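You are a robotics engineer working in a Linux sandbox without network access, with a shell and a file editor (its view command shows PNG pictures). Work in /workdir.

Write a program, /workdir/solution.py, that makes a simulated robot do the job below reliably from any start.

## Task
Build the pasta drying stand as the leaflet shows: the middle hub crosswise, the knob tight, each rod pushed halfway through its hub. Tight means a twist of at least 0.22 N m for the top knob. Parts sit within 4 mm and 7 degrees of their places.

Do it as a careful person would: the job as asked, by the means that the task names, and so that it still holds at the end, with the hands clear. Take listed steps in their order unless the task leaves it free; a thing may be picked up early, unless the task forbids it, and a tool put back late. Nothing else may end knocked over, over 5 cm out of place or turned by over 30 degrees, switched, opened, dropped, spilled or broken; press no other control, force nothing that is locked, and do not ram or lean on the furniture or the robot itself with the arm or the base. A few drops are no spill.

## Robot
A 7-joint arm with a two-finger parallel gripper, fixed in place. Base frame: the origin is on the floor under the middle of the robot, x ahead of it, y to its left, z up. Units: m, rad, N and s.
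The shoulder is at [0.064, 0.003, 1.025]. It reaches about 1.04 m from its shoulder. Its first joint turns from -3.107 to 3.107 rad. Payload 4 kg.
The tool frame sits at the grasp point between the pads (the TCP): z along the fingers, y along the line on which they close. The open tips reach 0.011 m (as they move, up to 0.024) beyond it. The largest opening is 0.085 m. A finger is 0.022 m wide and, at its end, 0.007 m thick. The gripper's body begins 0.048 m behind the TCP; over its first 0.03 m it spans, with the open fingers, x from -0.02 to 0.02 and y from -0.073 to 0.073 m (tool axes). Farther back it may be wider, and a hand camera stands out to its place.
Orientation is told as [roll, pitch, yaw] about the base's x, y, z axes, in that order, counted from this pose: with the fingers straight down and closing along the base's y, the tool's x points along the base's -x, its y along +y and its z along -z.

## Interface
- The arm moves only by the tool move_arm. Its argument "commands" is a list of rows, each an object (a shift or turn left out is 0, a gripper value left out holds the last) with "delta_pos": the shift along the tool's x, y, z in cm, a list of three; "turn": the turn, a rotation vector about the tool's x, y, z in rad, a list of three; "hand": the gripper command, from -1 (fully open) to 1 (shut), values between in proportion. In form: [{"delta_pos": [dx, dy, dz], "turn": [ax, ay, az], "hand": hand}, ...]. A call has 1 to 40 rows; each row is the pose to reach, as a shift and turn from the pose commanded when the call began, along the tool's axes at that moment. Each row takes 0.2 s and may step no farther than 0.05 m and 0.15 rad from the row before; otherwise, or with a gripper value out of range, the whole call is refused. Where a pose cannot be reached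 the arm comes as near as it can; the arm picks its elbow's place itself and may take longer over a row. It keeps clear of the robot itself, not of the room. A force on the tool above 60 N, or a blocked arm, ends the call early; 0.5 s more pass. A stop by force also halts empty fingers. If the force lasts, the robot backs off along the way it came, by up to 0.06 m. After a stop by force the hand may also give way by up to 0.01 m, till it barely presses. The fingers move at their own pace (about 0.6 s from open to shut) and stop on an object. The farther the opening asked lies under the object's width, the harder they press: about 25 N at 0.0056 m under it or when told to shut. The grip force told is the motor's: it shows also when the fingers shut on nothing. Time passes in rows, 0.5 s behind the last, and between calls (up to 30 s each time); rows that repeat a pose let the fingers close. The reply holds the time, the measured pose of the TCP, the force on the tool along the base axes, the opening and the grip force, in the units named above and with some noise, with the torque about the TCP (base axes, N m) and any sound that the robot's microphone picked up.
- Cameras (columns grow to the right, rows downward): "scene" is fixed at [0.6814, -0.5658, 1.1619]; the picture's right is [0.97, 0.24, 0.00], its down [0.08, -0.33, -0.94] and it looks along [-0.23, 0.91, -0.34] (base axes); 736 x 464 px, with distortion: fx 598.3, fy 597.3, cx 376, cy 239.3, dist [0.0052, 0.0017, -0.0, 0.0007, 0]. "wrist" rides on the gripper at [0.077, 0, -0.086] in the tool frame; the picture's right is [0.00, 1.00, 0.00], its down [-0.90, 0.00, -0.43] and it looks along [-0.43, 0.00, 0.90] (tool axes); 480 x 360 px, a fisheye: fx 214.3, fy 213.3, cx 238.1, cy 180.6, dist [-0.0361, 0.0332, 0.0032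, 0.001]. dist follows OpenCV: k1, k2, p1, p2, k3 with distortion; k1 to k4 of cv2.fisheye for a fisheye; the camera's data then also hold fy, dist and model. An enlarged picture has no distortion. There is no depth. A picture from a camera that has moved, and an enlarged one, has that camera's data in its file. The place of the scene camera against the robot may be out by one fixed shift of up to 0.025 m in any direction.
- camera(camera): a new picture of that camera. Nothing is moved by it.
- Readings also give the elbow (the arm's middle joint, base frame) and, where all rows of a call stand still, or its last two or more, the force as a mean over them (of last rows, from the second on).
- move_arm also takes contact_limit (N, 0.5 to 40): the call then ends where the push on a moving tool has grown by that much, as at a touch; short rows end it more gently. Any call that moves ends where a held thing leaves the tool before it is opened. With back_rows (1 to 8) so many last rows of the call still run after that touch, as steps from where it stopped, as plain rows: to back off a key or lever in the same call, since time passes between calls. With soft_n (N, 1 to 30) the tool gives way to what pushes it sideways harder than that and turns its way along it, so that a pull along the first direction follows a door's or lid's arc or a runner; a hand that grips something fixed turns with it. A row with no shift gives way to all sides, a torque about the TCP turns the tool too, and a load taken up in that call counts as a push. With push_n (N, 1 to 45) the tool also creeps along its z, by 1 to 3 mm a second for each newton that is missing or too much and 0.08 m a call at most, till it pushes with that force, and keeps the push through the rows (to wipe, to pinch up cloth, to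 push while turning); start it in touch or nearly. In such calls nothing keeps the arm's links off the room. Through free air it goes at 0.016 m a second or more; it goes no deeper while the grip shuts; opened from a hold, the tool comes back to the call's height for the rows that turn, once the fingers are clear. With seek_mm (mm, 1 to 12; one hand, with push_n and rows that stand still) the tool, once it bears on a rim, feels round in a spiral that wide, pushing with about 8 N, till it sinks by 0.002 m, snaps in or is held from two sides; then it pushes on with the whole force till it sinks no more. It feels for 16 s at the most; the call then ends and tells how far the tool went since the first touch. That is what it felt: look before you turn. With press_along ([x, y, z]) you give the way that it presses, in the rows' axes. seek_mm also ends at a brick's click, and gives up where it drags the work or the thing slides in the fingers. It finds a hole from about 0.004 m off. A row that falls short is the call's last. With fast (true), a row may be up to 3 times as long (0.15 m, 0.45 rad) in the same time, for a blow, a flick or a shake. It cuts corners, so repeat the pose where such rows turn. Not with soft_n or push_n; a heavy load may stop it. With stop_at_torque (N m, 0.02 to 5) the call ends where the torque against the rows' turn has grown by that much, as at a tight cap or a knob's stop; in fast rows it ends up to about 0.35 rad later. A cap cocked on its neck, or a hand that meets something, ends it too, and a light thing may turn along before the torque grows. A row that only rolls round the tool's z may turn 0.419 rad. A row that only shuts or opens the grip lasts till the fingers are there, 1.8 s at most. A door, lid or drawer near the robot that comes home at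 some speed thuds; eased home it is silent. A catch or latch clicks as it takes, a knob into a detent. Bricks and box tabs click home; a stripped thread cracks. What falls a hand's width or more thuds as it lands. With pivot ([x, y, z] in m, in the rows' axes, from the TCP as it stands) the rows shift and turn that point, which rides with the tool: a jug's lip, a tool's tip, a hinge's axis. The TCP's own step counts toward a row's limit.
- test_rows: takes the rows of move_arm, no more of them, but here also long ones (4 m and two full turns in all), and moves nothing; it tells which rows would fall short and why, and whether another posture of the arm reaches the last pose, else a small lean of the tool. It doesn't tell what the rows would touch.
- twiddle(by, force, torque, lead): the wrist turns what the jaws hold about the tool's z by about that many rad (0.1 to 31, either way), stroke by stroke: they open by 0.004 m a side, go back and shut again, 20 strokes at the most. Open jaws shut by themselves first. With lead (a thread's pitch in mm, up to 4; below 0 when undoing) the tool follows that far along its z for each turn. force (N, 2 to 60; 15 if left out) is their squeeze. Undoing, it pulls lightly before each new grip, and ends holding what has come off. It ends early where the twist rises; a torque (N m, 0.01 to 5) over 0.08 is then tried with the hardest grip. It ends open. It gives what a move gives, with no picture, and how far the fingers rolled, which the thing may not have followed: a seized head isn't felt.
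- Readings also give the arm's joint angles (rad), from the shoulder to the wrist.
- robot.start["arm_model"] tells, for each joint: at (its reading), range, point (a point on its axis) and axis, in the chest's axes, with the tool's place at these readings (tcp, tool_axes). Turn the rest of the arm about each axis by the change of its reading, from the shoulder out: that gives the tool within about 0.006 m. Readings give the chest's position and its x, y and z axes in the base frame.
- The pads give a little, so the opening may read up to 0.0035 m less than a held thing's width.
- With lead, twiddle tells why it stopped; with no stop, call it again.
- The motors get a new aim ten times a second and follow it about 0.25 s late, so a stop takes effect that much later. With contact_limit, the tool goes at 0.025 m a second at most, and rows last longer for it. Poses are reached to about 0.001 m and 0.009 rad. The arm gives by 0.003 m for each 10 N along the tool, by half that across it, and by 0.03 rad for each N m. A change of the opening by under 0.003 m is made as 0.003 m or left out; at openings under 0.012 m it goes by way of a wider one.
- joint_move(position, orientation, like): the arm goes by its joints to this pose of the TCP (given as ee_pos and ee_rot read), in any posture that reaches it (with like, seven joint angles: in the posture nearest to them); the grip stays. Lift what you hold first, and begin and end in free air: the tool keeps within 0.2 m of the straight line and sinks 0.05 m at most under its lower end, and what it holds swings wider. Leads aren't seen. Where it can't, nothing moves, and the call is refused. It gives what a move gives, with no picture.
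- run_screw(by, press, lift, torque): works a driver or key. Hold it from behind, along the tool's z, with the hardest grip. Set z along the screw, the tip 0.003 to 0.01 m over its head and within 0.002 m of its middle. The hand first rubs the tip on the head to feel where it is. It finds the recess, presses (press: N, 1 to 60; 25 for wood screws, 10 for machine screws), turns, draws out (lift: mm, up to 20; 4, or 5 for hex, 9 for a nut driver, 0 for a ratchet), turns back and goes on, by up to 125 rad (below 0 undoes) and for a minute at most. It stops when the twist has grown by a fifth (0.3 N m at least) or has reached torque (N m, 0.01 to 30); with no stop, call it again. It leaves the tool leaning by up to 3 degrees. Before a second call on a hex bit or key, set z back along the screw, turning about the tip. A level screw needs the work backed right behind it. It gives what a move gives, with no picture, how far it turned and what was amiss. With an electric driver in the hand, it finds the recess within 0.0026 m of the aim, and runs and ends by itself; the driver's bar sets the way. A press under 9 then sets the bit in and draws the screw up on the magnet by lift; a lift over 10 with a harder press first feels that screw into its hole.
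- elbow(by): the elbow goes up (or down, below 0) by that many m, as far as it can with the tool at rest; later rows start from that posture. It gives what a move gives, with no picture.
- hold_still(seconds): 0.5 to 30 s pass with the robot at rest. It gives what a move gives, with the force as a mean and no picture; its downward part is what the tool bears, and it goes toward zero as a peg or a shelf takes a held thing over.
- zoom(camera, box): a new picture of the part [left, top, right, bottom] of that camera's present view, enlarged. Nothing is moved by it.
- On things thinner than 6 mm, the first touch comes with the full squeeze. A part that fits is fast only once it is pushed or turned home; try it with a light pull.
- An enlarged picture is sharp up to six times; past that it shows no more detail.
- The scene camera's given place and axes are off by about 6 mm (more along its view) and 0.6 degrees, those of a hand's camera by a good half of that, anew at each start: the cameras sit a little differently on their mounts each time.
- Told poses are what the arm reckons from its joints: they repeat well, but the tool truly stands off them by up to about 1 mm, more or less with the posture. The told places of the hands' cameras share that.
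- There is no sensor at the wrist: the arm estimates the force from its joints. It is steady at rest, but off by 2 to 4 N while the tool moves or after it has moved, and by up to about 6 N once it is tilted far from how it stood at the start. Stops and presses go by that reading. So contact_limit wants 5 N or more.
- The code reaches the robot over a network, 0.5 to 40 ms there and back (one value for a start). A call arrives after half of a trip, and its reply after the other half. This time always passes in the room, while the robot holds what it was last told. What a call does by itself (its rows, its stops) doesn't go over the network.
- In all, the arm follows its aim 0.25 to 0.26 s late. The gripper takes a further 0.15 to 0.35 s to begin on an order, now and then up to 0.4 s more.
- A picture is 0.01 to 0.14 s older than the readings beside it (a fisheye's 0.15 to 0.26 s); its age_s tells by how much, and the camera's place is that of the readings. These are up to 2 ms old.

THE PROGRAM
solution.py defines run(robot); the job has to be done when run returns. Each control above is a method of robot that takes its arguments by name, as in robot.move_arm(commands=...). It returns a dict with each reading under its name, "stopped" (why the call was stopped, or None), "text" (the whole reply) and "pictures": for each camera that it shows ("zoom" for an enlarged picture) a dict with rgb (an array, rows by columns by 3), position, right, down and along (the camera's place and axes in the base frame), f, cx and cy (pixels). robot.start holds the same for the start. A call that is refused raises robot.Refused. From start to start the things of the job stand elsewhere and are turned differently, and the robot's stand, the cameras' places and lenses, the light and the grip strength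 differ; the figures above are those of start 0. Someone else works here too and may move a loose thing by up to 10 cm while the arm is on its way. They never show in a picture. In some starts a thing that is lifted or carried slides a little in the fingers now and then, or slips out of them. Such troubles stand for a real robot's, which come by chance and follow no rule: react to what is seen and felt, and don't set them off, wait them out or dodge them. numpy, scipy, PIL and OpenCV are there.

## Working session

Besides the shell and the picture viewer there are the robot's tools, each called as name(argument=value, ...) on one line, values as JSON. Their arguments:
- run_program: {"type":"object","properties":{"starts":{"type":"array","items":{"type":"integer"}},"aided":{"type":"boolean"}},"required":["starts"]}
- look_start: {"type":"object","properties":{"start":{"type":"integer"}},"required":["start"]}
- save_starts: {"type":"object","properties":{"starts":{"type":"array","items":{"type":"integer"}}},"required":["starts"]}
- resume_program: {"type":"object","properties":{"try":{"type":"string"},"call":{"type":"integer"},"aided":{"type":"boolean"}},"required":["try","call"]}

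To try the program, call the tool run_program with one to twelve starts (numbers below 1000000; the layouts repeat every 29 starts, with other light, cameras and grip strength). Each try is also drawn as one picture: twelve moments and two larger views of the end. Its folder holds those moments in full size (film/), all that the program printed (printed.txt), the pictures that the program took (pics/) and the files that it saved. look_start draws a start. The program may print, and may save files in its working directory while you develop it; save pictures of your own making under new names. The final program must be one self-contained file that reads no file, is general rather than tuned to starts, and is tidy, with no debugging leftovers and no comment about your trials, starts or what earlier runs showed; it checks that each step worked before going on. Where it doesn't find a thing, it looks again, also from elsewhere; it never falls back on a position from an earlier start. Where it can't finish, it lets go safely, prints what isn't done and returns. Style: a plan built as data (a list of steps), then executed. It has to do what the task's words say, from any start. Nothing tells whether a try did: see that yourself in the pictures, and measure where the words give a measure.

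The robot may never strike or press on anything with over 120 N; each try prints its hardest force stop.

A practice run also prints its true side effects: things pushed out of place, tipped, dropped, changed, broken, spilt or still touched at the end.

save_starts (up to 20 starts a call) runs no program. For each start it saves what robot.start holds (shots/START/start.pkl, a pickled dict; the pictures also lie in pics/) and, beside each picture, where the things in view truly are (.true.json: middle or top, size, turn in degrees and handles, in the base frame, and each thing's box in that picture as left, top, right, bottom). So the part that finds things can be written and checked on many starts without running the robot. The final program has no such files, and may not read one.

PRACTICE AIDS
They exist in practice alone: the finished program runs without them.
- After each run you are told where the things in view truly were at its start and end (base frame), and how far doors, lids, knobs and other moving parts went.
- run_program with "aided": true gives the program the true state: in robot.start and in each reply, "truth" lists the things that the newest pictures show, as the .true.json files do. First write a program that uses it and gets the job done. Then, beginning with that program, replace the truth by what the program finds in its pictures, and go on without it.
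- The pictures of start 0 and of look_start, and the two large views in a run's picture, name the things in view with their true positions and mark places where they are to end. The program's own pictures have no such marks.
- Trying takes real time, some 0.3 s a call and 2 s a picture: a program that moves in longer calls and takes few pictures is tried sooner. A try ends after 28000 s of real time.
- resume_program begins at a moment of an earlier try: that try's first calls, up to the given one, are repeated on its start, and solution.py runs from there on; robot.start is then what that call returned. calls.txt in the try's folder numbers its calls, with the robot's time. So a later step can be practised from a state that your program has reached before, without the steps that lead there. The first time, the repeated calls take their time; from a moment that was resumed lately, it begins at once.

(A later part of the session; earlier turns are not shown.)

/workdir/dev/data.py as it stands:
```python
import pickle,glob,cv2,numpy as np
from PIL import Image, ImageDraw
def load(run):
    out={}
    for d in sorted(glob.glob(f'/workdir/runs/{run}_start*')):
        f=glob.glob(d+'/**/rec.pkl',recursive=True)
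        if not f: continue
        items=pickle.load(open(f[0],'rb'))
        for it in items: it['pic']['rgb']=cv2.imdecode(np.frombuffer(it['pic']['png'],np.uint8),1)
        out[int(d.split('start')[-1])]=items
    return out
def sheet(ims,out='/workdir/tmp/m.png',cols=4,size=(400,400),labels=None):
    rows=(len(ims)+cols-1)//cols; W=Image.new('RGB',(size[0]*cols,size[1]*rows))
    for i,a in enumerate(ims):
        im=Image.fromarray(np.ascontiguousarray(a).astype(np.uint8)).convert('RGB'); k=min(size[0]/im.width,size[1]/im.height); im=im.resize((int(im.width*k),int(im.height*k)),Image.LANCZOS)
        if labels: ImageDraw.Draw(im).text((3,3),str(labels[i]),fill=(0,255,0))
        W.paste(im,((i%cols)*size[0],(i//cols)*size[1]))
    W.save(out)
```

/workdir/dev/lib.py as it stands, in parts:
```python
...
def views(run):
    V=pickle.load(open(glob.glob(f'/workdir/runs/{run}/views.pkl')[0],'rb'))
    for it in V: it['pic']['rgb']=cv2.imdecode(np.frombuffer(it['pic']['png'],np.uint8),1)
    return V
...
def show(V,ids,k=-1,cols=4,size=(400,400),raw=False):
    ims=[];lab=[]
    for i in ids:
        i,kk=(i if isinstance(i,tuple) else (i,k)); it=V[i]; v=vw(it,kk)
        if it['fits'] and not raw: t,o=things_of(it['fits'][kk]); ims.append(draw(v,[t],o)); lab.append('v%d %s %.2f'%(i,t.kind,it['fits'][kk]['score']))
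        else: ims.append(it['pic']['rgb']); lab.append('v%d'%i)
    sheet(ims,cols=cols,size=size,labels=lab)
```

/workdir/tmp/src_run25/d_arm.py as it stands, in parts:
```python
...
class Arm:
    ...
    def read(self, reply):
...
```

run_program(starts=[118,125,143,100,11,12,14,15,16,17], aided=true)

```text
start 118: the program ran to its end; ended at 3103 s after 1369 calls; force stops 0; side effects: none; picture: runs/027_start118/film.png
truly, at the start (base frame, m): marble foot middle [0.466, 0.326, 0.89], turned -134.0 degrees; collar middle [0.275, 0.561, 0.77], turned 28.0 degrees; hub middle [0.137, 0.466, 0.766], turned -40.0 degrees; collar middle [0.175, 0.378, 0.77], turned 43.0 degrees; hub middle [0.201, 0.529, 0.766], turned -46.0 degrees; collar middle [0.334, 0.551, 0.77], turned -25.0 degrees; hub middle [0.219, 0.621, 0.766], turned 9.0 degrees; drying rod middle [0.537, 0.21, 0.771], turned -45.0 degrees; drying rod middle [0.563, 0.184, 0.771], turned -45.0 degrees; drying rod middle [0.589, 0.157, 0.771], turned -45.0 degrees; drying rod middle [0.615, 0.131, 0.771], turned -45.0 degrees; drying rod middle [0.641, 0.104, 0.771], turned -45.0 degrees; drying rod middle [0.667, 0.078, 0.771], turned -45.0 degrees; top knob middle [0.279, 0.271, 0.769], turned 106.0 degrees; pasta board middle [0.412, 0.337, 0.756], turned -45.0 degrees
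truly, at the end (base frame, m): marble foot middle [0.466, 0.326, 0.89], turned -134.0 degrees; collar middle [0.466, 0.325, 0.968], turned 45.0 degrees; hub middle [0.466, 0.325, 1.0], turned -45.0 degrees; collar middle [0.467, 0.325, 0.84], turned 46.0 degrees; hub middle [0.467, 0.325, 0.872], turned -45.0 degrees; collar middle [0.466, 0.326, 0.904], turned -45.0 degrees; hub middle [0.467, 0.325, 0.936], turned 44.0 degrees; drying rod middle [0.453, 0.339, 0.871], turned -45.0 degrees; drying rod middle [0.481, 0.31, 0.871], turned -45.0 degrees; drying rod middle [0.453, 0.311, 0.935], turned 44.0 degrees; drying rod middle [0.481, 0.339, 0.935], turned 44.0 degrees; drying rod middle [0.64, 0.103, 0.771], turned -46.0 degrees; drying rod middle [0.667, 0.078, 0.771], turned -45.0 degrees; top knob middle [0.466, 0.326, 1.031], turned 59.0 degrees; pasta board middle [0.412, 0.337, 0.756], turned -45.0 degrees
put the lowest hub on the post: the part slipped out of the fingers
push the first rod of the lowest hub halfway through: the rod has slid too far in the fingers
push the first rod of the top hub halfway through: the fingers did not close on the part
push the first rod of the top hub halfway through: the fingers did not close on the part
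push the first rod of the top hub halfway through: the fingers did not close on the part
push the first rod of the top hub halfway through: the fingers did not close on the part
push the first rod of the top hub halfway through: the fingers did not close on the part
push the first rod of the top hub halfway through: the fingers did not close on the part
push the first rod of the top hub halfway through: the fingers did not close on the part
push the first rod of the top hub halfway through: the fingers did not close on the part
push the first rod of the top hub halfway through: the fingers did not close on the part
push the first rod of the top hub halfway through: no rod can be taken
push the first rod of the top hub halfway through: no rod can be taken
push the first rod of the top hub halfway through: no rod can be taken
Not done: push the first rod of the top hub halfway through; push the second rod of the top hub halfway through; see that every rod is still halfway through

start 125: the program ran to its end; ended at 1113 s after 687 calls; force stops 0; side effects: none; picture: runs/027_start125/film.png
truly, at the start (base frame, m): marble foot middle [0.426, 0.361, 0.89], turned -145.0 degrees; collar middle [0.235, 0.604, 0.77], turned -31.0 degrees; hub middle [0.102, 0.503, 0.766], turned -40.0 degrees; collar middle [0.328, 0.595, 0.77], turned -114.0 degrees; hub middle [0.221, 0.513, 0.766], turned 62.0 degrees; collar middle [0.299, 0.666, 0.77], turned 45.0 degrees; hub middle [0.19, 0.706, 0.766], turned -54.0 degrees; drying rod middle [0.504, 0.251, 0.771], turned -45.0 degrees; drying rod middle [0.53, 0.224, 0.771], turned -45.0 degrees; drying rod middle [0.557, 0.198, 0.771], turned -45.0 degrees; drying rod middle [0.583, 0.172, 0.771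], turned -45.0 degrees; drying rod middle [0.609, 0.146, 0.771], turned -45.0 degrees; drying rod middle [0.635, 0.12, 0.771], turned -45.0 degrees; top knob middle [0.15, 0.428, 0.769], turned 97.0 degrees; pasta board middle [0.378, 0.376, 0.756], turned -45.0 degrees
truly, at the end (base frame, m): marble foot middle [0.426, 0.361, 0.89], turned -145.0 degrees; collar middle [0.426, 0.361, 0.84], turned -52.0 degrees; hub middle [0.426, 0.361, 0.872], turned -50.0 degrees; collar middle [0.426, 0.36, 0.904], turned -146.0 degrees; hub middle [0.426, 0.36, 0.936], turned 34.0 degrees; collar middle [0.425, 0.361, 0.968], turned 35.0 degrees; hub middle [0.426, 0.36, 1.0], turned -55.0 degrees; drying rod middle [0.413, 0.375, 0.871], turned -50.0 degrees; drying rod middle [0.438, 0.345, 0.871], turned -50.0 degrees; drying rod middle [0.443, 0.372, 0.935], turned 33.0 degrees; drying rod middle [0.437, 0.343, 0.999], turned -55.0 degrees; drying rod middle [0.41, 0.349, 0.935], turned 34.0 degrees; drying rod middle [0.414, 0.377, 0.999], turned -55.0 degrees; top knob middle [0.426, 0.361, 1.031], turned 78.0 degrees; pasta board middle [0.378, 0.376, 0.756], turned -45.0 degrees
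push the second rod of the top hub halfway through: the fingers did not close on the part
The stand is built.

start 143: the program ran to its end; ended at 1304 s after 844 calls; force stops 0; side effects: none; picture: runs/027_start143/film.png
truly, at the start (base frame, m): marble foot middle [0.29, 0.339, 0.89], turned -50.0 degrees; collar middle [0.078, 0.684, 0.77], turned 35.0 degrees; hub middle [0.064, 0.532, 0.766], turned -40.0 degrees; collar middle [0.093, 0.581, 0.77], turned -108.0 degrees; hub middle [0.285, 0.596, 0.766], turned 85.0 degrees; collar middle [-0.014, 0.584, 0.77], turned -173.0 degrees; hub middle [0.237, 0.691, 0.766], turned 167.0 degrees; drying rod middle [0.467, 0.281, 0.771], turned -45.0 degrees; drying rod middle [0.494, 0.255, 0.771], turned -45.0 degrees; drying rod middle [0.52, 0.229, 0.771], turned -45.0 degrees; drying rod middle [0.546, 0.203, 0.771], turned -45.0 degrees; drying rod middle [0.573, 0.177, 0.771], turned -45.0 degrees; drying rod middle [0.599, 0.151, 0.771], turned -45.0 degrees; top knob middle [0.146, 0.389, 0.769], turned 163.0 degrees; pasta board middle [0.341, 0.407, 0.756], turned -45.0 degrees
truly, at the end (base frame, m): marble foot middle [0.289, 0.339, 0.89], turned -50.0 degrees; collar middle [0.29, 0.339, 0.84], turned 39.0 degrees; hub middle [0.29, 0.339, 0.936], turned -141.0 degrees; collar middle [0.29, 0.339, 0.904], turned -140.0 degrees; hub middle [0.289, 0.34, 0.872], turned 130.0 degrees; collar middle [0.29, 0.339, 0.968], turned 130.0 degrees; hub middle [0.29, 0.34, 1.0], turned 129.0 degrees; drying rod middle [0.279, 0.356, 0.871], turned -50.0 degrees; drying rod middle [0.303, 0.325, 0.871], turned -50.0 degrees; drying rod middle [0.305, 0.352, 0.935], turned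 39.0 degrees; drying rod middle [0.274, 0.328, 0.935], turned 39.0 degrees; drying rod middle [0.278, 0.355, 0.999], turned -51.0 degrees; drying rod middle [0.303, 0.324, 0.999], turned -51.0 degrees; top knob middle [0.289, 0.339, 1.031], turned 136.0 degrees; pasta board middle [0.341, 0.407, 0.756], turned -45.0 degrees
The stand is built.

start 100: the program ran to its end; ended at 2042 s after 880 calls; force stops 0; side effects: none; picture: runs/027_start100/film.png
truly, at the start (base frame, m): marble foot middle [0.417, 0.555, 0.89], turned -36.0 degrees; collar middle [0.231, 0.57, 0.77], turned 125.0 degrees; hub middle [0.108, 0.637, 0.766], turned -40.0 degrees; collar middle [0.268, 0.523, 0.77], turned -43.0 degrees; hub middle [0.207, 0.712, 0.766], turned 113.0 degrees; collar middle [0.242, 0.64, 0.77], turned -47.0 degrees; hub middle [0.239, 0.796, 0.766], turned 163.0 degrees; drying rod middle [0.509, 0.383, 0.771], turned -45.0 degrees; drying rod middle [0.535, 0.357, 0.771], turned -45.0 degrees; drying rod middle [0.561, 0.331, 0.771], turned -45.0 degrees; drying rod middle [0.587, 0.304, 0.771], turned -45.0 degrees; drying rod middle [0.613, 0.278, 0.771], turned -45.0 degrees; drying rod middle [0.639, 0.252, 0.771], turned -45.0 degrees; top knob middle [0.256, 0.464, 0.769], turned 112.0 degrees
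truly, at the end (base frame, m): marble foot middle [0.417, 0.555, 0.89], turned -36.0 degrees; collar middle [0.416, 0.555, 0.904], turned 145.0 degrees; hub middle [0.417, 0.555, 0.936], turned -125.0 degrees; collar middle [0.417, 0.554, 0.84], turned -36.0 degrees; hub middle [0.416, 0.555, 0.872], turned 143.0 degrees; collar middle [0.417, 0.555, 0.968], turned -36.0 degrees; hub middle [0.417, 0.555, 1.0], turned 142.0 degrees; drying rod middle [0.401, 0.567, 0.871], turned -37.0 degrees; drying rod middle [0.535, 0.357, 0.771], turned -45.0 degrees; drying rod middle [0.561, 0.331, 0.771], turned -45.0 degrees; drying rod middle [0.587, 0.304, 0.771], turned -45.0 degrees; drying rod middle [0.613, 0.278, 0.771], turned -45.0 degrees; drying rod middle [0.639, 0.252, 0.771], turned -45.0 degrees; top knob middle [0.417, 0.555, 1.031], turned 74.0 degrees
put the top hub on the post: the part slipped out of the fingers
push the second rod of the lowest hub halfway through: the fingers did not close on the part
push the second rod of the lowest hub halfway through: the fingers did not close on the part
push the second rod of the lowest hub halfway through: the fingers did not close on the part
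push the second rod of the lowest hub halfway through: the fingers did not close on the part
push the second rod of the lowest hub halfway through: the fingers did not close on the part
push the second rod of the lowest hub halfway through: the fingers did not close on the part
push the second rod of the lowest hub halfway through: the fingers did not close on the part
push the second rod of the lowest hub halfway through: the fingers did not close on the part
push the second rod of the lowest hub halfway through: the fingers did not close on the part
push the second rod of the lowest hub halfway through: the fingers did not close on the part
push the second rod of the lowest hub halfway through: the fingers did not close on the part
push the second rod of the lowest hub halfway through: the fingers did not close on the part
Not done: push the second rod of the lowest hub halfway through; push the first rod of the middle hub halfway through; push the second rod of the middle hub halfway through; push the first rod of the top hub halfway through; push the second rod of the top hub halfway through; see that every rod is still halfway through

start 11: the program ran to its end; ended at 1077 s after 676 calls; force stops 0; side effects: none; picture: runs/027_start11/film.png
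truly, at the start (base frame, m): marble foot middle [0.349, 0.434, 0.89], turned -135.0 degrees; collar middle [0.325, 0.765, 0.77], turned 83.0 degrees; hub middle [0.161, 0.585, 0.766], turned -40.0 degrees; collar middle [0.13, 0.66, 0.77], turned -18.0 degrees; hub middle [0.225, 0.648, 0.766], turned -46.0 degrees; collar middle [0.301, 0.547, 0.77], turned -84.0 degrees; hub middle [0.177, 0.73, 0.766], turned 52.0 degrees; drying rod middle [0.561, 0.329, 0.771], turned -45.0 degrees; drying rod middle [0.587, 0.302, 0.771], turned -45.0 degrees; drying rod middle [0.613, 0.276, 0.771], turned -45.0 degrees; drying rod middle [0.639, 0.25, 0.771], turned -45.0 degrees; drying rod middle [0.665, 0.223, 0.771], turned -45.0 degrees; drying rod middle [0.691, 0.197, 0.771], turned -45.0 degrees; top knob middle [0.41, 0.287, 0.769], turned -149.0 degrees
truly, at the end (base frame, m): marble foot middle [0.349, 0.434, 0.89], turned -135.0 degrees; collar middle [0.35, 0.434, 0.968], turned 135.0 degrees; hub middle [0.35, 0.434, 0.872], turned -46.0 degrees; collar middle [0.349, 0.434, 0.904], turned -46.0 degrees; hub middle [0.349, 0.434, 0.936], turned 44.0 degrees; collar middle [0.35, 0.434, 0.84], turned -135.0 degrees; hub middle [0.35, 0.434, 1.0], turned -45.0 degrees; drying rod middle [0.336, 0.448, 0.871], turned -46.0 degrees; drying rod middle [0.363, 0.418, 0.871], turned -46.0 degrees; drying rod middle [0.335, 0.42, 0.935], turned 44.0 degrees; drying rod middle [0.365, 0.447, 0.935], turned 44.0 degrees; drying rod middle [0.364, 0.419, 0.999], turned -45.0 degrees; drying rod middle [0.335, 0.447, 0.999], turned -45.0 degrees; top knob middle [0.349, 0.434, 1.031], turned 133.0 degrees
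The stand is built.

start 12: the program ran to its end; ended at 1095 s after 701 calls; force stops 0; side effects: none; picture: runs/027_start12/film.png
truly, at the start (base frame, m): marble foot middle [0.454, 0.451, 0.89], turned 138.0 degrees; collar middle [0.273, 0.434, 0.77], turned -132.0 degrees; hub middle [0.223, 0.527, 0.766], turned -40.0 degrees; collar middle [0.15, 0.569, 0.77], turned -180.0 degrees; hub middle [0.349, 0.622, 0.766], turned -20.0 degrees; collar middle [0.647, 0.366, 0.77], turned -155.0 degrees; hub middle [0.395, 0.686, 0.766], turned -28.0 degrees; drying rod middle [0.624, 0.274, 0.771], turned -45.0 degrees; drying rod middle [0.651, 0.247, 0.771], turned -45.0 degrees; drying rod middle [0.677, 0.221, 0.771], turned -45.0 degrees; drying rod middle [0.703, 0.195, 0.771], turned -45.0 degrees; drying rod middle [0.729, 0.169, 0.771], turned -45.0 degrees; drying rod middle [0.755, 0.143, 0.771], turned -45.0 degrees; top knob middle [0.374, 0.357, 0.769], turned -148.0 degrees; pasta board middle [0.499, 0.4, 0.756], turned -45.0 degrees
truly, at the end (base frame, m): marble foot middle [0.454, 0.451, 0.89], turned 138.0 degrees; collar middle [0.454, 0.451, 0.904], turned -132.0 degrees; hub middle [0.454, 0.451, 0.872], turned -43.0 degrees; collar middle [0.454, 0.451, 0.968], turned 138.0 degrees; hub middle [0.454, 0.451, 0.936], turned -133.0 degrees; collar middle [0.454, 0.451, 0.84], turned -132.0 degrees; hub middle [0.454, 0.451, 1.0], turned -43.0 degrees; drying rod middle [0.439, 0.465, 0.871], turned -43.0 degrees; drying rod middle [0.469, 0.438, 0.871], turned -42.0 degrees; drying rod middle [0.467, 0.466, 0.935], turned 47.0 degrees; drying rod middle [0.441, 0.437, 0.935], turned 47.0 degrees; drying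 rod middle [0.439, 0.465, 0.999], turned -43.0 degrees; drying rod middle [0.469, 0.438, 0.999], turned -43.0 degrees; top knob middle [0.454, 0.451, 1.031], turned -163.0 degrees
put the middle hub on the post, crosswise: the part slipped out of the fingers
The stand is built.

start 14: the program ran to its end; ended at 1377 s after 1022 calls; force stops 0; side effects: none; picture: runs/027_start14/film.png
truly, at the start (base frame, m): marble foot middle [0.375, 0.433, 0.89], turned 137.0 degrees; collar middle [0.201, 0.499, 0.77], turned -19.0 degrees; hub middle [0.025, 0.53, 0.766], turned 45.0 degrees; collar middle [0.105, 0.543, 0.77], turned 129.0 degrees; hub middle [0.141, 0.626, 0.766], turned 133.0 degrees; collar middle [0.168, 0.558, 0.77], turned -64.0 degrees; hub middle [0.211, 0.722, 0.766], turned 155.0 degrees; drying rod middle [0.448, 0.309, 0.771], turned -45.0 degrees; drying rod middle [0.474, 0.283, 0.771], turned -45.0 degrees; drying rod middle [0.5, 0.257, 0.771], turned -45.0 degrees; drying rod middle [0.526, 0.231, 0.771], turned -45.0 degrees; drying rod middle [0.552, 0.204, 0.771], turned -45.0 degrees; drying rod middle [0.578, 0.178, 0.771], turned -45.0 degrees; top knob middle [-0.017, 0.593, 0.769], turned -96.0 degrees; pasta board middle [0.322, 0.435, 0.756], turned -45.0 degrees
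truly, at the end (base frame, m): marble foot middle [0.376, 0.433, 0.89], turned 137.0 degrees; collar middle [0.376, 0.433, 0.904], turned -43.0 degrees; hub middle [0.376, 0.433, 1.0], turned -43.0 degrees; collar middle [0.376, 0.433, 0.968], turned 137.0 degrees; hub middle [0.376, 0.433, 0.872], turned 136.0 degrees; collar middle [0.376, 0.433, 0.84], turned -44.0 degrees; hub middle [0.376, 0.433, 0.936], turned 47.0 degrees; drying rod middle [0.448, 0.309, 0.771], turned -45.0 degrees; drying rod middle [0.474, 0.283, 0.771], turned -45.0 degrees; drying rod middle [0.5, 0.257, 0.771], turned -45.0 degrees; drying rod middle [0.526, 0.231, 0.771], turned -45.0 degrees; drying rod middle [0.552, 0.204, 0.771], turned -45.0 degrees; drying rod middle [0.578, 0.178, 0.771], turned -45.0 degrees; top knob middle [0.376, 0.433, 1.032], turned -83.0 degrees; pasta board middle [0.322, 0.435, 0.756], turned -45.0 degrees
put the lowest hub on the post: the part slipped out of the fingers
screw the knob on, tight: the knob is not on the post
screw the knob on, tight: no knob can be taken
screw the knob on, tight: no knob can be taken
screw the knob on, tight: no knob can be taken
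screw the knob on, tight: no knob can be taken
screw the knob on, tight: no knob can be taken
screw the knob on, tight: no knob can be taken
screw the knob on, tight: no knob can be taken
screw the knob on, tight: no knob can be taken
screw the knob on, tight: no knob can be taken
screw the knob on, tight: no knob can be taken
screw the knob on, tight: no knob can be taken
Not done: screw the knob on, tight; push the first rod of the lowest hub halfway through; push the second rod of the lowest hub halfway through; push the first rod of the middle hub halfway through; push the second rod of the middle hub halfway through; push the first rod of the top hub halfway through; push the second rod of the top hub halfway through; see that every rod is still halfway through

start 15: the program ran to its end; ended at 1088 s after 677 calls; force stops 0; side effects: none; picture: runs/027_start15/film.png
truly, at the start (base frame, m): marble foot middle [0.438, 0.39, 0.89], turned 125.0 degrees; collar middle [0.398, 0.196, 0.77], turned 169.0 degrees; hub middle [0.164, 0.437, 0.766], turned -40.0 degrees; collar middle [0.266, 0.28, 0.77], turned -96.0 degrees; hub middle [0.227, 0.501, 0.766], turned -46.0 degrees; collar middle [0.21, 0.619, 0.77], turned -127.0 degrees; hub middle [0.319, 0.643, 0.766], turned -63.0 degrees; drying rod middle [0.565, 0.183, 0.771], turned -45.0 degrees; drying rod middle [0.591, 0.157, 0.771], turned -45.0 degrees; drying rod middle [0.617, 0.131, 0.771], turned -45.0 degrees; drying rod middle [0.643, 0.104, 0.771], turned -45.0 degrees; drying rod middle [0.669, 0.078, 0.771], turned -45.0 degrees; drying rod middle [0.695, 0.052, 0.771], turned -45.0 degrees; top knob middle [0.343, 0.242, 0.769], turned 135.0 degrees
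truly, at the end (base frame, m): marble foot middle [0.438, 0.39, 0.89], turned 125.0 degrees; collar middle [0.438, 0.39, 0.84], turned 127.0 degrees; hub middle [0.438, 0.39, 0.872], turned -51.0 degrees; collar middle [0.437, 0.39, 0.968], turned -56.0 degrees; hub middle [0.437, 0.39, 0.936], turned -144.0 degrees; collar middle [0.438, 0.39, 0.904], turned -144.0 degrees; hub middle [0.438, 0.39, 1.0], turned -56.0 degrees; drying rod middle [0.426, 0.405, 0.871], turned -51.0 degrees; drying rod middle [0.45, 0.375, 0.871], turned -51.0 degrees; drying rod middle [0.453, 0.402, 0.935], turned 36.0 degrees; drying rod middle [0.421, 0.379, 0.935], turned 36.0 degrees; drying rod middle [0.426, 0.407, 0.999], turned -55.0 degrees; drying rod middle [0.449, 0.373, 0.999], turned -56.0 degrees; top knob middle [0.438, 0.39, 1.031], turned 106.0 degrees; pasta board middle [0.439, 0.309, 0.756], turned -45.0 degrees
The stand is built.

start 16: the program ran to its end; ended at 596 s after 393 calls; force stops 0; side effects: none; picture: runs/027_start16/film.png
truly, at the start (base frame, m): marble foot middle [0.405, 0.432, 0.89], turned 116.0 degrees; collar middle [0.315, 0.589, 0.77], turned 69.0 degrees; hub middle [0.102, 0.571, 0.766], turned -40.0 degrees; collar middle [0.277, 0.68, 0.77], turned 127.0 degrees; hub middle [0.166, 0.635, 0.766], turned -46.0 degrees; collar middle [0.272, 0.734, 0.77], turned -33.0 degrees; hub middle [0.172, 0.726, 0.766], turned -81.0 degrees; drying rod middle [0.502, 0.316, 0.771], turned -45.0 degrees; drying rod middle [0.528, 0.29, 0.771], turned -45.0 degrees; drying rod middle [0.554, 0.263, 0.771], turned -45.0 degrees; drying rod middle [0.58, 0.237, 0.771], turned -45.0 degrees; drying rod middle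 [0.607, 0.211, 0.771], turned -45.0 degrees; drying rod middle [0.633, 0.184, 0.771], turned -45.0 degrees; top knob middle [0.31, 0.297, 0.769], turned -177.0 degrees; pasta board middle [0.377, 0.443, 0.756], turned -45.0 degrees; pasta stand leaflet middle [0.575, 0.618, 0.873], turned -45.0 degrees
truly, at the end (base frame, m): marble foot middle [0.406, 0.432, 0.89], turned 116.0 degrees; collar middle [0.406, 0.432, 0.84], turned 26.0 degrees; hub middle [0.405, 0.433, 0.872], turned 116.0 degrees; collar middle [0.406, 0.432, 0.904], turned 117.0 degrees; hub middle [0.406, 0.433, 0.936], turned -155.0 degrees; collar middle [0.406, 0.433, 0.968], turned -62.0 degrees; hub middle [0.406, 0.433, 1.0], turned -64.0 degrees; drying rod middle [0.502, 0.316, 0.771], turned -45.0 degrees; drying rod middle [0.529, 0.29, 0.771], turned -45.0 degrees; drying rod middle [0.555, 0.263, 0.771], turned -45.0 degrees; drying rod middle [0.581, 0.237, 0.771], turned -45.0 degrees; drying rod middle [0.607, 0.211, 0.771], turned -45.0 degrees; drying rod middle [0.633, 0.184, 0.771], turned -45.0 degrees; top knob middle [0.406, 0.432, 1.035], turned -11.0 degrees; pasta board middle [0.377, 0.443, 0.756], turned -45.0 degrees; pasta stand leaflet middle [0.575, 0.618, 0.873], turned -45.0 degrees
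put the middle hub on the post, crosswise: the held part is not to be made out
put the middle hub on the post, crosswise: the held part is not to be made out
put the middle hub on the post, crosswise: the held part is not to be made out
put the middle hub on the post, crosswise: the held part is not to be made out
put the middle hub on the post, crosswise: the held part is not to be made out
put the middle hub on the post, crosswise: the held part is not to be made out
put the middle hub on the post, crosswise: the held part is not to be made out
put the middle hub on the post, crosswise: the held part is not to be made out
put the top hub on the post: the held part is not to be made out
put the top hub on the post: the held part is not to be made out
put the top hub on the post: the held part is not to be made out
screw the knob on, tight: the knob is not on the post
screw the knob on, tight: there is no clear way
screw the knob on, tight: there is no clear way
screw the knob on, tight: there is no clear way
screw the knob on, tight: there is no clear way
screw the knob on, tight: there is no clear way
screw the knob on, tight: there is no clear way
screw the knob on, tight: there is no clear way
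screw the knob on, tight: there is no clear way
screw the knob on, tight: there is no clear way
screw the knob on, tight: there is no clear way
screw the knob on, tight: there is no clear way
draw the hand clear: there is no clear way
draw the hand clear: there is no clear way
draw the hand clear: there is no clear way
draw the hand clear: there is no clear way
draw the hand clear: there is no clear way
draw the hand clear: there is no clear way
draw the hand clear: there is no clear way
draw the hand clear: there is no clear way
draw the hand clear: there is no clear way
draw the hand clear: there is no clear way
draw the hand clear: there is no clear way
draw the hand clear: there is no clear way
Not done: screw the knob on, tight; push the first rod of the lowest hub halfway through; push the second rod of the lowest hub halfway through; push the first rod of the middle hub halfway through; push the second rod of the middle hub halfway through; push the first rod of the top hub halfway through; push the second rod of the top hub halfway through; see that every rod is still halfway through

start 17: the program ran to its end; ended at 261 s after 184 calls; force stops 0; side effects: none; picture: runs/027_start17/film.png
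truly, at the start (base frame, m): marble foot middle [0.559, 0.339, 0.89], turned 142.0 degrees; collar middle [0.352, 0.276, 0.77], turned -16.0 degrees; hub middle [0.228, 0.445, 0.766], turned -40.0 degrees; collar middle [0.459, 0.453, 0.77], turned 9.0 degrees; hub middle [0.291, 0.509, 0.766], turned -46.0 degrees; collar middle [0.441, 0.552, 0.77], turned -58.0 degrees; hub middle [0.317, 0.605, 0.766], turned -72.0 degrees; drying rod middle [0.631, 0.194, 0.771], turned -45.0 degrees; drying rod middle [0.657, 0.168, 0.771], turned -45.0 degrees; drying rod middle [0.684, 0.142, 0.771], turned -45.0 degrees; drying rod middle [0.71, 0.116, 0.771], turned -45.0 degrees; drying rod middle [0.736, 0.09, 0.771], turned -45.0 degrees; drying rod middle [0.763, 0.064, 0.771], turned -45.0 degrees; top knob middle [0.319, 0.379, 0.769], turned 118.0 degrees; pasta board middle [0.504, 0.319, 0.756], turned -45.0 degrees
truly, at the end (base frame, m): marble foot middle [0.559, 0.339, 0.89], turned 142.0 degrees; collar middle [0.352, 0.276, 0.77], turned -16.0 degrees; hub middle [0.559, 0.339, 0.936], turned -127.0 degrees; collar middle [0.559, 0.339, 0.84], turned -38.0 degrees; hub middle [0.559, 0.339, 0.872], turned -38.0 degrees; collar middle [0.559, 0.339, 0.904], turned -38.0 degrees; hub middle [0.317, 0.605, 0.766], turned -72.0 degrees; drying rod middle [0.631, 0.194, 0.771], turned -45.0 degrees; drying rod middle [0.657, 0.168, 0.771], turned -45.0 degrees; drying rod middle [0.684, 0.142, 0.771], turned -45.0 degrees; drying rod middle [0.71, 0.116, 0.771], turned -45.0 degrees; drying rod middle [0.736, 0.09, 0.771], turned -45.0 degrees; drying rod middle [0.763, 0.064, 0.771], turned -45.0 degrees; top knob middle [0.319, 0.379, 0.769], turned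 118.0 degrees; pasta board middle [0.504, 0.319, 0.756], turned -45.0 degrees
put the third collar on the post: no collar can be taken
put the third collar on the post: no collar can be taken
put the third collar on the post: no collar can be taken
put the third collar on the post: no collar can be taken
put the third collar on the post: no collar can be taken
put the third collar on the post: no collar can be taken
put the third collar on the post: no collar can be taken
put the third collar on the post: no collar can be taken
put the third collar on the post: no collar can be taken
put the third collar on the post: no collar can be taken
put the third collar on the post: no collar can be taken
put the third collar on the post: no collar can be taken
Not done: put the third collar on the post; put the top hub on the post; screw the knob on, tight; push the first rod of the lowest hub halfway through; push the second rod of the lowest hub halfway through; push the first rod of the middle hub halfway through; push the second rod of the middle hub halfway through; push the first rod of the top hub halfway through; push the second rod of the top hub halfway through; see that every rod is still halfway through
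```

```bash
cd /workdir; awk '/second rod of the lowest/,0' runs/027_start100/log.txt | cut -c1-200 | head -18; echo ...; awk '/first rod of the top/,0' runs/027_start118/log.txt | cut -c1-200 | head -16; echo ...;  awk '/second rod of the top/,0' runs/027_start125/log.txt | cut -c1-200 | head -14
```

```text
 644.3 #341  carry_out ===== push the second rod of the lowest hub halfway through (real 635)
 644.3 #341   start_rod 
 644.3 #341    fetch 
 644.3 #341     search 
 646.3 #342     go [308 363 831] [135   0  25]
 653.2 #346     look_again 
 654.2 #348      best/9 v67 rod 0.91 [295.4 362.4 770.4] moved [-6.6 -6.7  0. ] [ 0. -0.  0.] err [-239.6    5.4   -0.6] tilt 90 ends [-0.6 -0.6]
 654.2 #348      best/1 v67 rod 0.91 [295.3 362.3 770.4] moved [-0.2 -0.1  0. ] [-0.   0.  -0.1] err [-239.7    5.3   -0.6] tilt 90 ends [-0.6 -0.6]
 654.2 #348      measure_end 
 654.2 #349       best/9 v68 rod 0.51 [300.8 356.9 770.4] moved [ 5.5 -5.4  0. ] [0. 0. 0.] err [-234.2   -0.1   -0.6] tilt 90 ends [-0.6 -0.6]
 654.2 #349     go [301 356 831] [135   0  25]
 657.5 #351     close_on rod [285 373 781] [135   0  25] w 0.010 cost 6.59
 663.8 #355      TROUBLE the fingers did not close on the part
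 663.8 #355   start_rod 
 663.8 #355    fetch 
 663.8 #355     search 
 663.8 #355      go [ 404  483 1058] [135   0  25]
 666.9 #357      scan 
...
 937.1 #578  carry_out ===== push the first rod of the top hub halfway through (real 1109)
 937.1 #578   start_rod 
 937.1 #578    fetch 
 937.1 #578     search 
 939.1 #579     go [453  75 832] [-45   0  25]
 948.9 #583     look_again 
 949.9 #585      best/9 v160 rod 0.70 [453.3  62.7 771.8] moved [-5.5 -6.6  0. ] [-0.   0.   1.2] err [-187.7  -41.3    0.8] tilt 90 ends [0.8 0.8]
 949.9 #585      best/1 v160 rod 0.90 [453.   61.6 771.8] moved [-0.2 -1.1  0. ] [-0.   0.  -1.1] err [-188.   -42.4    0.8] tilt 90 ends [0.8 0.8]
 949.9 #585      measure_end 
 949.9 #586       best/9 v161 rod 0.53 [450.2  64.  771.8] moved [-2.9  2.4 -0. ] [0. 0. 0.] err [-190.8  -40.     0.8] tilt 90 ends [0.8 0.8]
 949.9 #586     go [447  68 832] [-45   0  25]
 955.4 #588     close_on rod [464  51 783] [-45   0  25] w 0.010 cost 7.91
 962.1 #592      TROUBLE the fingers did not close on the part
 962.1 #592   start_rod 
 962.1 #592    fetch 
 962.1 #592     search 
...
 968.7 #584  carry_out ===== push the second rod of the top hub halfway through (real 1092)
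 968.7 #584   start_rod 
 968.7 #584    fetch 
 968.7 #584     search 
 971.1 #585     go [326 203 837] [135   0  10]
 984.9 #591     look_again 
 986.0 #593      best/9 v133 rod 0.78 [283.9 240.7 770.6] moved [-1.5 -2.8  0. ] [ 0.  -0.   0.1] err [-154.1 -104.3 -100.4] tilt 90 ends [-100.4 -100.4]
 986.0 #593      best/1 v133 rod 0.77 [284.3 240.1 770.6] moved [ 0.4 -0.6  0. ] [-0.  0. -0.] err [-153.7 -104.9 -100.4] tilt 90 ends [-100.4 -100.4]
 986.0 #593      measure_end 
 986.0 #594       best/9 v134 rod 0.50 [294.4 232.8 770.6] moved [10.1 -7.3  0. ] [0. 0. 0.] err [-143.6 -112.2 -100.4] tilt 90 ends [-100.4 -100.4]
 986.0 #594     go [324 200 837] [135   0  10]
 988.8 #595     close_on rod [318 207 782] [135   0  10] w 0.010 cost 6.30
 995.1 #599      TROUBLE the fingers did not close on the part
 995.1 #599   start_rod 
```

```bash
cd /workdir && cat dev/lib.py; grep -n "rod" runs/027_start100/log.txt | head -24 | cut -c1-190; python3 - <<'EOF'
exec(open('/workdir/dev/lib.py').read())
V=views('027_start100'); show(V,[67,68],2,600)
EOF
```

```text
import sys,glob; sys.path.insert(0,'/workdir/dev')
from data import *
import time
exec(''.join(open(f).read() for f in sorted(glob.glob('/workdir/src/[a-z]_*.py'))))
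np.set_printoptions(precision=2,suppress=True,linewidth=200)
MOUNT0=frame((0.077,0,-0.086),Rotation.from_matrix(np.array([[0,1,0],[-.9028,0,-.43],[-.43,0,.9028]]).T).as_matrix())
def mkview(it,mount=MOUNT0,told='tcp'):
    p=it['pic']
    tool=it['place'] if told=='tcp' else frame(p['position'],Rotation.from_matrix(np.c_[p['right'],p['down'],p['along']]).as_matrix())@inverse(MOUNT0)
    return View(p,tool,mount,it['width'])
def draw(view,things,others=(),k=1):
    im=cv2.resize(np.clip(view.rgb,0,255).astype(np.uint8),None,fx=k,fy=k,interpolation=cv2.INTER_CUBIC)
    for t in things:
        o=Outline(t,view,others)
        if len(o.points)==0: continue
        o.match(2)
        for p,w,d in zip(o.pixels,o.weights,o.offsets):
            cv2.circle(im,tuple(np.round(((p+.5)*k-.5)*16).astype(int).tolist()),16,(0,255,0) if w>.3 and abs(d)<1.2 else (0,0,255),-1,cv2.LINE_AA,4)
    return im
NAMES={'marble foot':'foot','collar':'collar','hub':'hub','top knob':'knob','drying rod':'rod'}
def true_things(truth,kind=None):
    out=[]
    for t in truth:
        k=NAMES.get(t['name'])
        if k is None or (kind and k!=kind): continue
        c=np.array(t['centre'],float); R=Rotation.from_euler('ZX',[t['yaw'],t['tilt']],degrees=True).as_matrix()
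        if k=='foot': c[2]-=0.138
        out.append(Thing(k,frame(c,R)))
    return out

def views(run):
    V=pickle.load(open(glob.glob(f'/workdir/runs/{run}/views.pkl')[0],'rb'))
    for it in V: it['pic']['rgb']=cv2.imdecode(np.frombuffer(it['pic']['png'],np.uint8),1)
    return V
def vw(it,k=-1): return View(it['pic'],it['place'],it['fits'][k]['mount'] if it['fits'] else it['mount'],it['width'])
def things_of(f): return Thing(f['kind'],f['place'].copy()),[Thing(k,p) for k,p in f['others']]
def show(V,ids,k=-1,cols=4,size=(400,400),raw=False):
    ims=[];lab=[]
    for i in ids:
        i,kk=(i if isinstance(i,tuple) else (i,k)); it=V[i]; v=vw(it,kk)
        if it['fits'] and not raw: t,o=things_of(it['fits'][kk]); ims.append(draw(v,[t],o)); lab.append('v%d %s %.2f'%(i,t.kind,it['fits'][kk]['score']))
        else: ims.append(it['pic']['rgb']); lab.append('v%d'%i)
    sheet(ims,cols=cols,size=size,labels=lab)
29:  44.0 #37     best/9 v15 rod 0.86 [590.1 359.6 770.4] moved [0.6 0.1 0. ] [-0. -0.  0.] err [29.1 28.6 -0.6] tilt 90 ends [-0.6 -0.6]
30:  44.0 #37     best/11 v15 rod 0.91 [568.3 337.7 770.4] moved [-21.7 -21.9   0. ] [-0. -0.  0.] err [ 7.3  6.7 -0.6] tilt 90 ends [-0.6 -0.6]
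31:  44.0 #38     best/9 v16 rod 0.96 [294.2 377.1 770.4] moved [-3.3 -2.3  0. ] [ 0.  -0.  -0.1] err [-214.8   -5.9   -0.6] tilt 90 ends [-0.6 -0.6]
32:  44.0 #38     best/11 v16 rod 0.96 [302.  369.1 770.4] moved [ 7.9 -8.   0. ] [-0.   0.  -0.1] err [-207.   -13.9   -0.6] tilt 90 ends [-0.6 -0.6]
33:  44.0 #39     best/9 v17 rod 0.88 [621.2 285.7 770.4] moved [-0.3  0.2  0. ] [-0. -0.  0.] err [ 8.2  7.7 -0.6] tilt 90 ends [-0.6 -0.6]
34:  44.0 #39     best/11 v17 rod 0.90 [616.9 281.5 770.4] moved [-4.3 -4.2  0. ] [ 0.  0. -0.] err [ 3.9  3.5 -0.6] tilt 90 ends [-0.6 -0.6]
35:  44.0 #40     best/9 v18 rod 0.97 [592.5 309.6 770.4] moved [-3.  -3.9  0. ] [-0.  -0.  -0.2] err [ 5.5  5.6 -0.6] tilt 90 ends [-0.6 -0.6]
36:  44.0 #40     best/11 v18 rod 0.98 [587.8 304.8 770.4] moved [-4.7 -4.8  0. ] [-0.  -0.   0.2] err [ 0.8  0.8 -0.6] tilt 90 ends [-0.6 -0.6]
37:  44.0 #41     best/9 v19 rod 0.95 [539.3 361.1 770.4] moved [-0.2 -0.3  0. ] [-0.  -0.  -0.2] err [ 4.3  4.1 -0.6] tilt 90 ends [-0.6 -0.6]
38:  44.0 #41     best/11 v19 rod 0.96 [535.2 357.  770.4] moved [-4.  -4.1  0. ] [-0.  -0.   0.1] err [ 0.2  0.  -0.6] tilt 90 ends [-0.6 -0.6]
39:  44.0 #42     best/9 v20 rod 0.97 [512.7 386.9 770.4] moved [-0.8 -2.6  0. ] [-0.  -0.  -0.2] err [ 3.7  3.9 -0.6] tilt 90 ends [-0.6 -0.6]
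40:  44.0 #42     best/11 v20 rod 0.98 [509.1 383.2 770.4] moved [-3.5 -3.7  0. ] [-0.  -0.   0.1] err [ 0.1  0.2 -0.6] tilt 90 ends [-0.6 -0.6]
197: 570.2 #283  carry_out ===== push the first rod of the lowest hub halfway through (real 563)
198: 570.2 #283   start_rod 
203: 575.8 #288      best/9 v52 rod 0.99 [509.3 383.2 770.4] moved [ 0.2 -0.   0. ] [ 0.  0. -0.] err [ 0.3  0.2 -0.6] tilt 90 ends [-0.6 -0.6]
204: 575.8 #288      best/1 v52 rod 0.99 [509.3 383.2 770.4] moved [-0. -0.  0.] [ 0.  0. -0.] err [ 0.3  0.2 -0.6] tilt 90 ends [-0.6 -0.6]
206: 575.8 #289       best/9 v53 rod 0.96 [509.3 382.9 770.4] moved [ 0.  -0.3 -0. ] [0. 0. 0.] err [ 0.3 -0.1 -0.6] tilt 90 ends [-0.6 -0.6]
208: 577.8 #290     close_on rod [521 395 782] [45  0 16] w 0.010 cost 5.99
211: 589.1 #298    measure_rod_hold 
213: 589.1 #300     best/68 v56 rod 0.92 [289.6 417.5 946.3] moved [-1.1 -1.5  5.9] [ 18.5 -13.6   0.1] err [-0.4 -0.5 -0.7] tilt 90 ends [-0.1 -0.2]
214: 589.1 #300     best/11 v56 rod 0.92 [289.7 417.5 946.3] moved [ 0.  0. -0.] [ 0. -0.  0.] err [-0.3 -0.5 -0.7] tilt 90 ends [-0.1 -0.2]
216: 596.9 #302    measure_rod_hold 
218: 598.0 #305     best/68 v58 rod 0.97 [296.6 426.5 871.2] moved [-1.1 -1.4  5.7] [ 18.5 -13.6   0.1] err [-0.4 -0.5 -0.8] tilt 90 ends [-0.2 -0.4]
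219: 598.0 #305     best/11 v58 rod 0.97 [296.6 426.5 871.2] moved [ 0.1  0.  -0. ] [-0.  0. -0.] err [-0.4 -0.5 -0.8] tilt 90 ends [-0.2 -0.4]Traceback (most recent call last):
  File "<stdin>", line 2, in <module>
  File "<string>", line 40, in show
  File "<string>", line 35, in vw
IndexError: list index out of range
```

View /workdir/tmp/m.png

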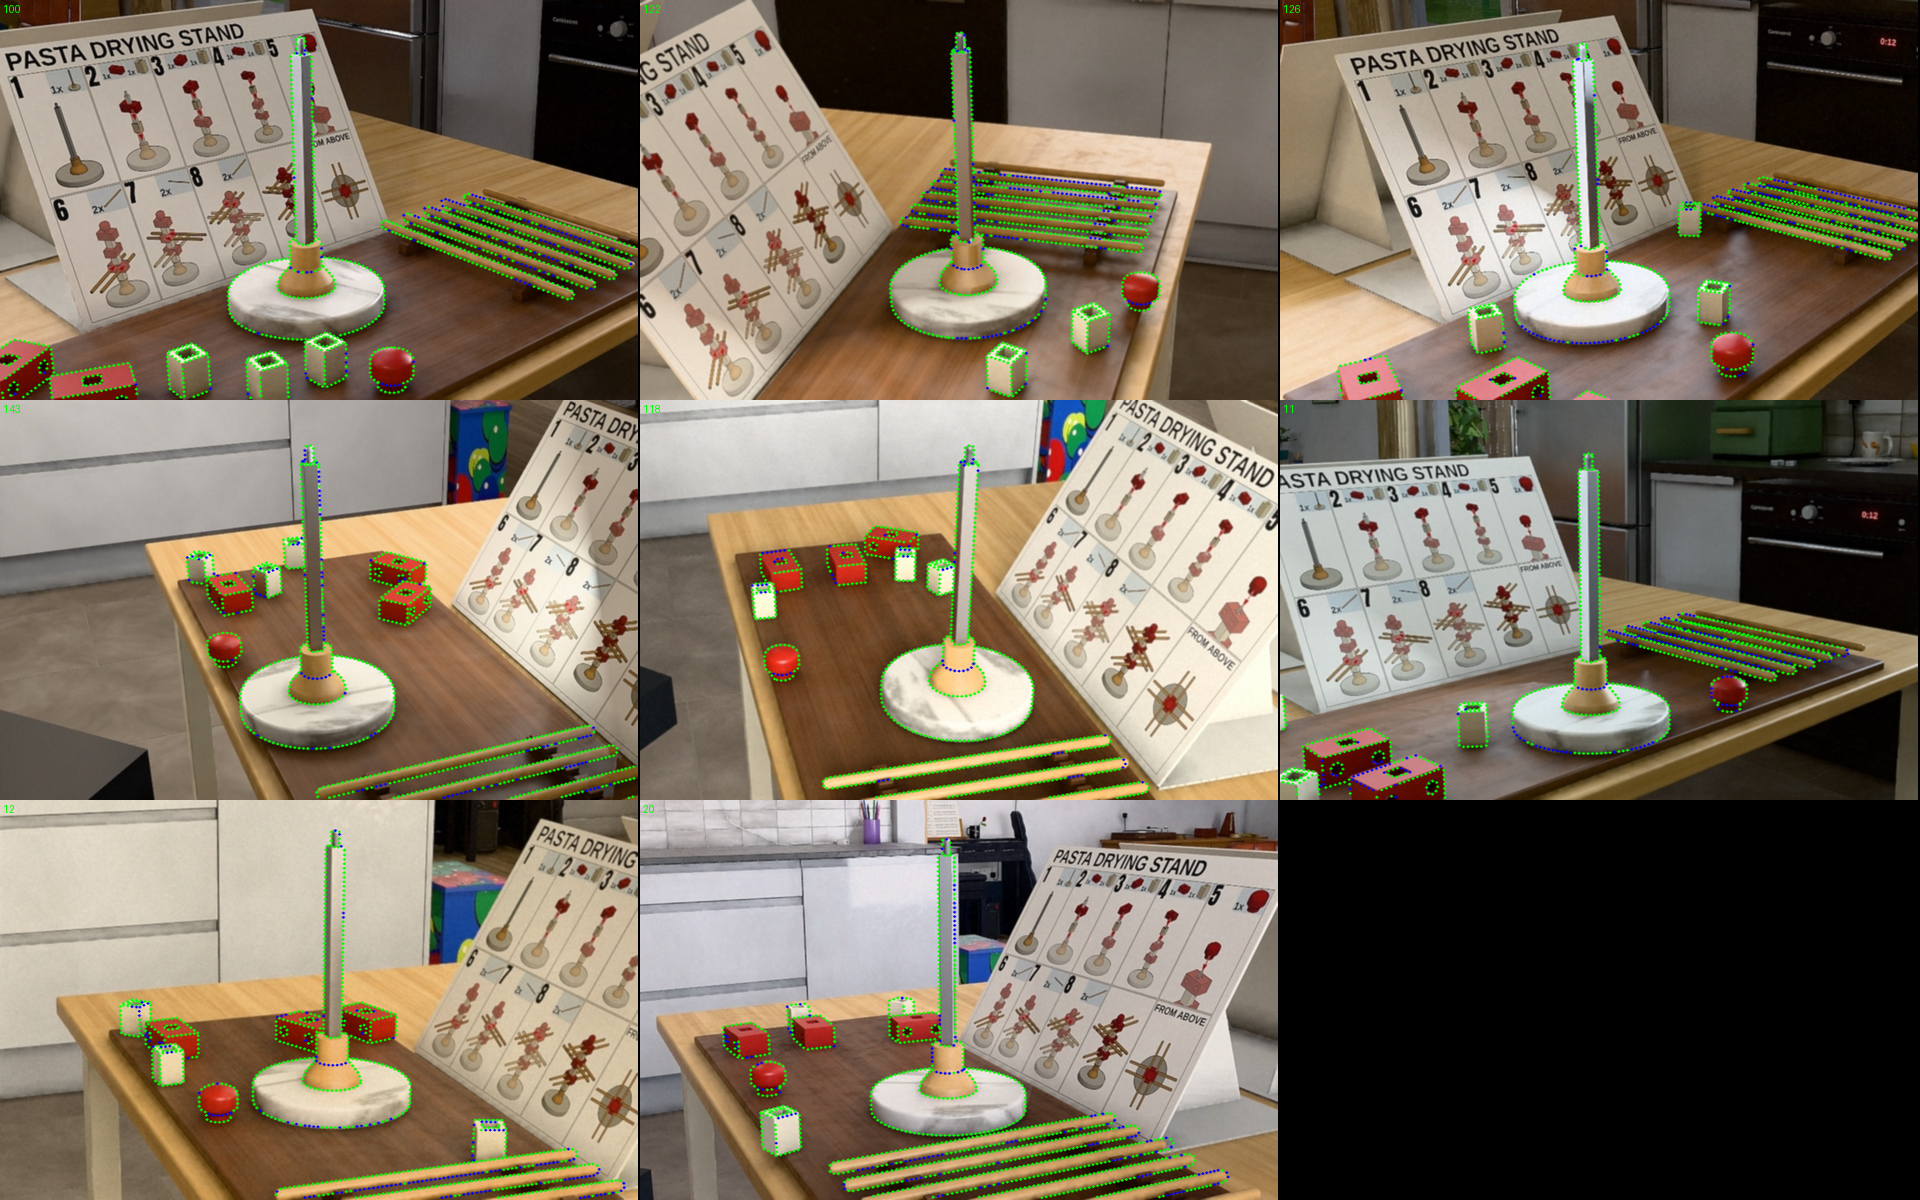

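```bash
cd /workdir && python3 - <<'EOF'
exec(open('/workdir/dev/lib.py').read())
V=views('027_start100'); show(V,[16,67,68,15],cols=4,size=(400,300))
EOF
```

```text
(no output)
```

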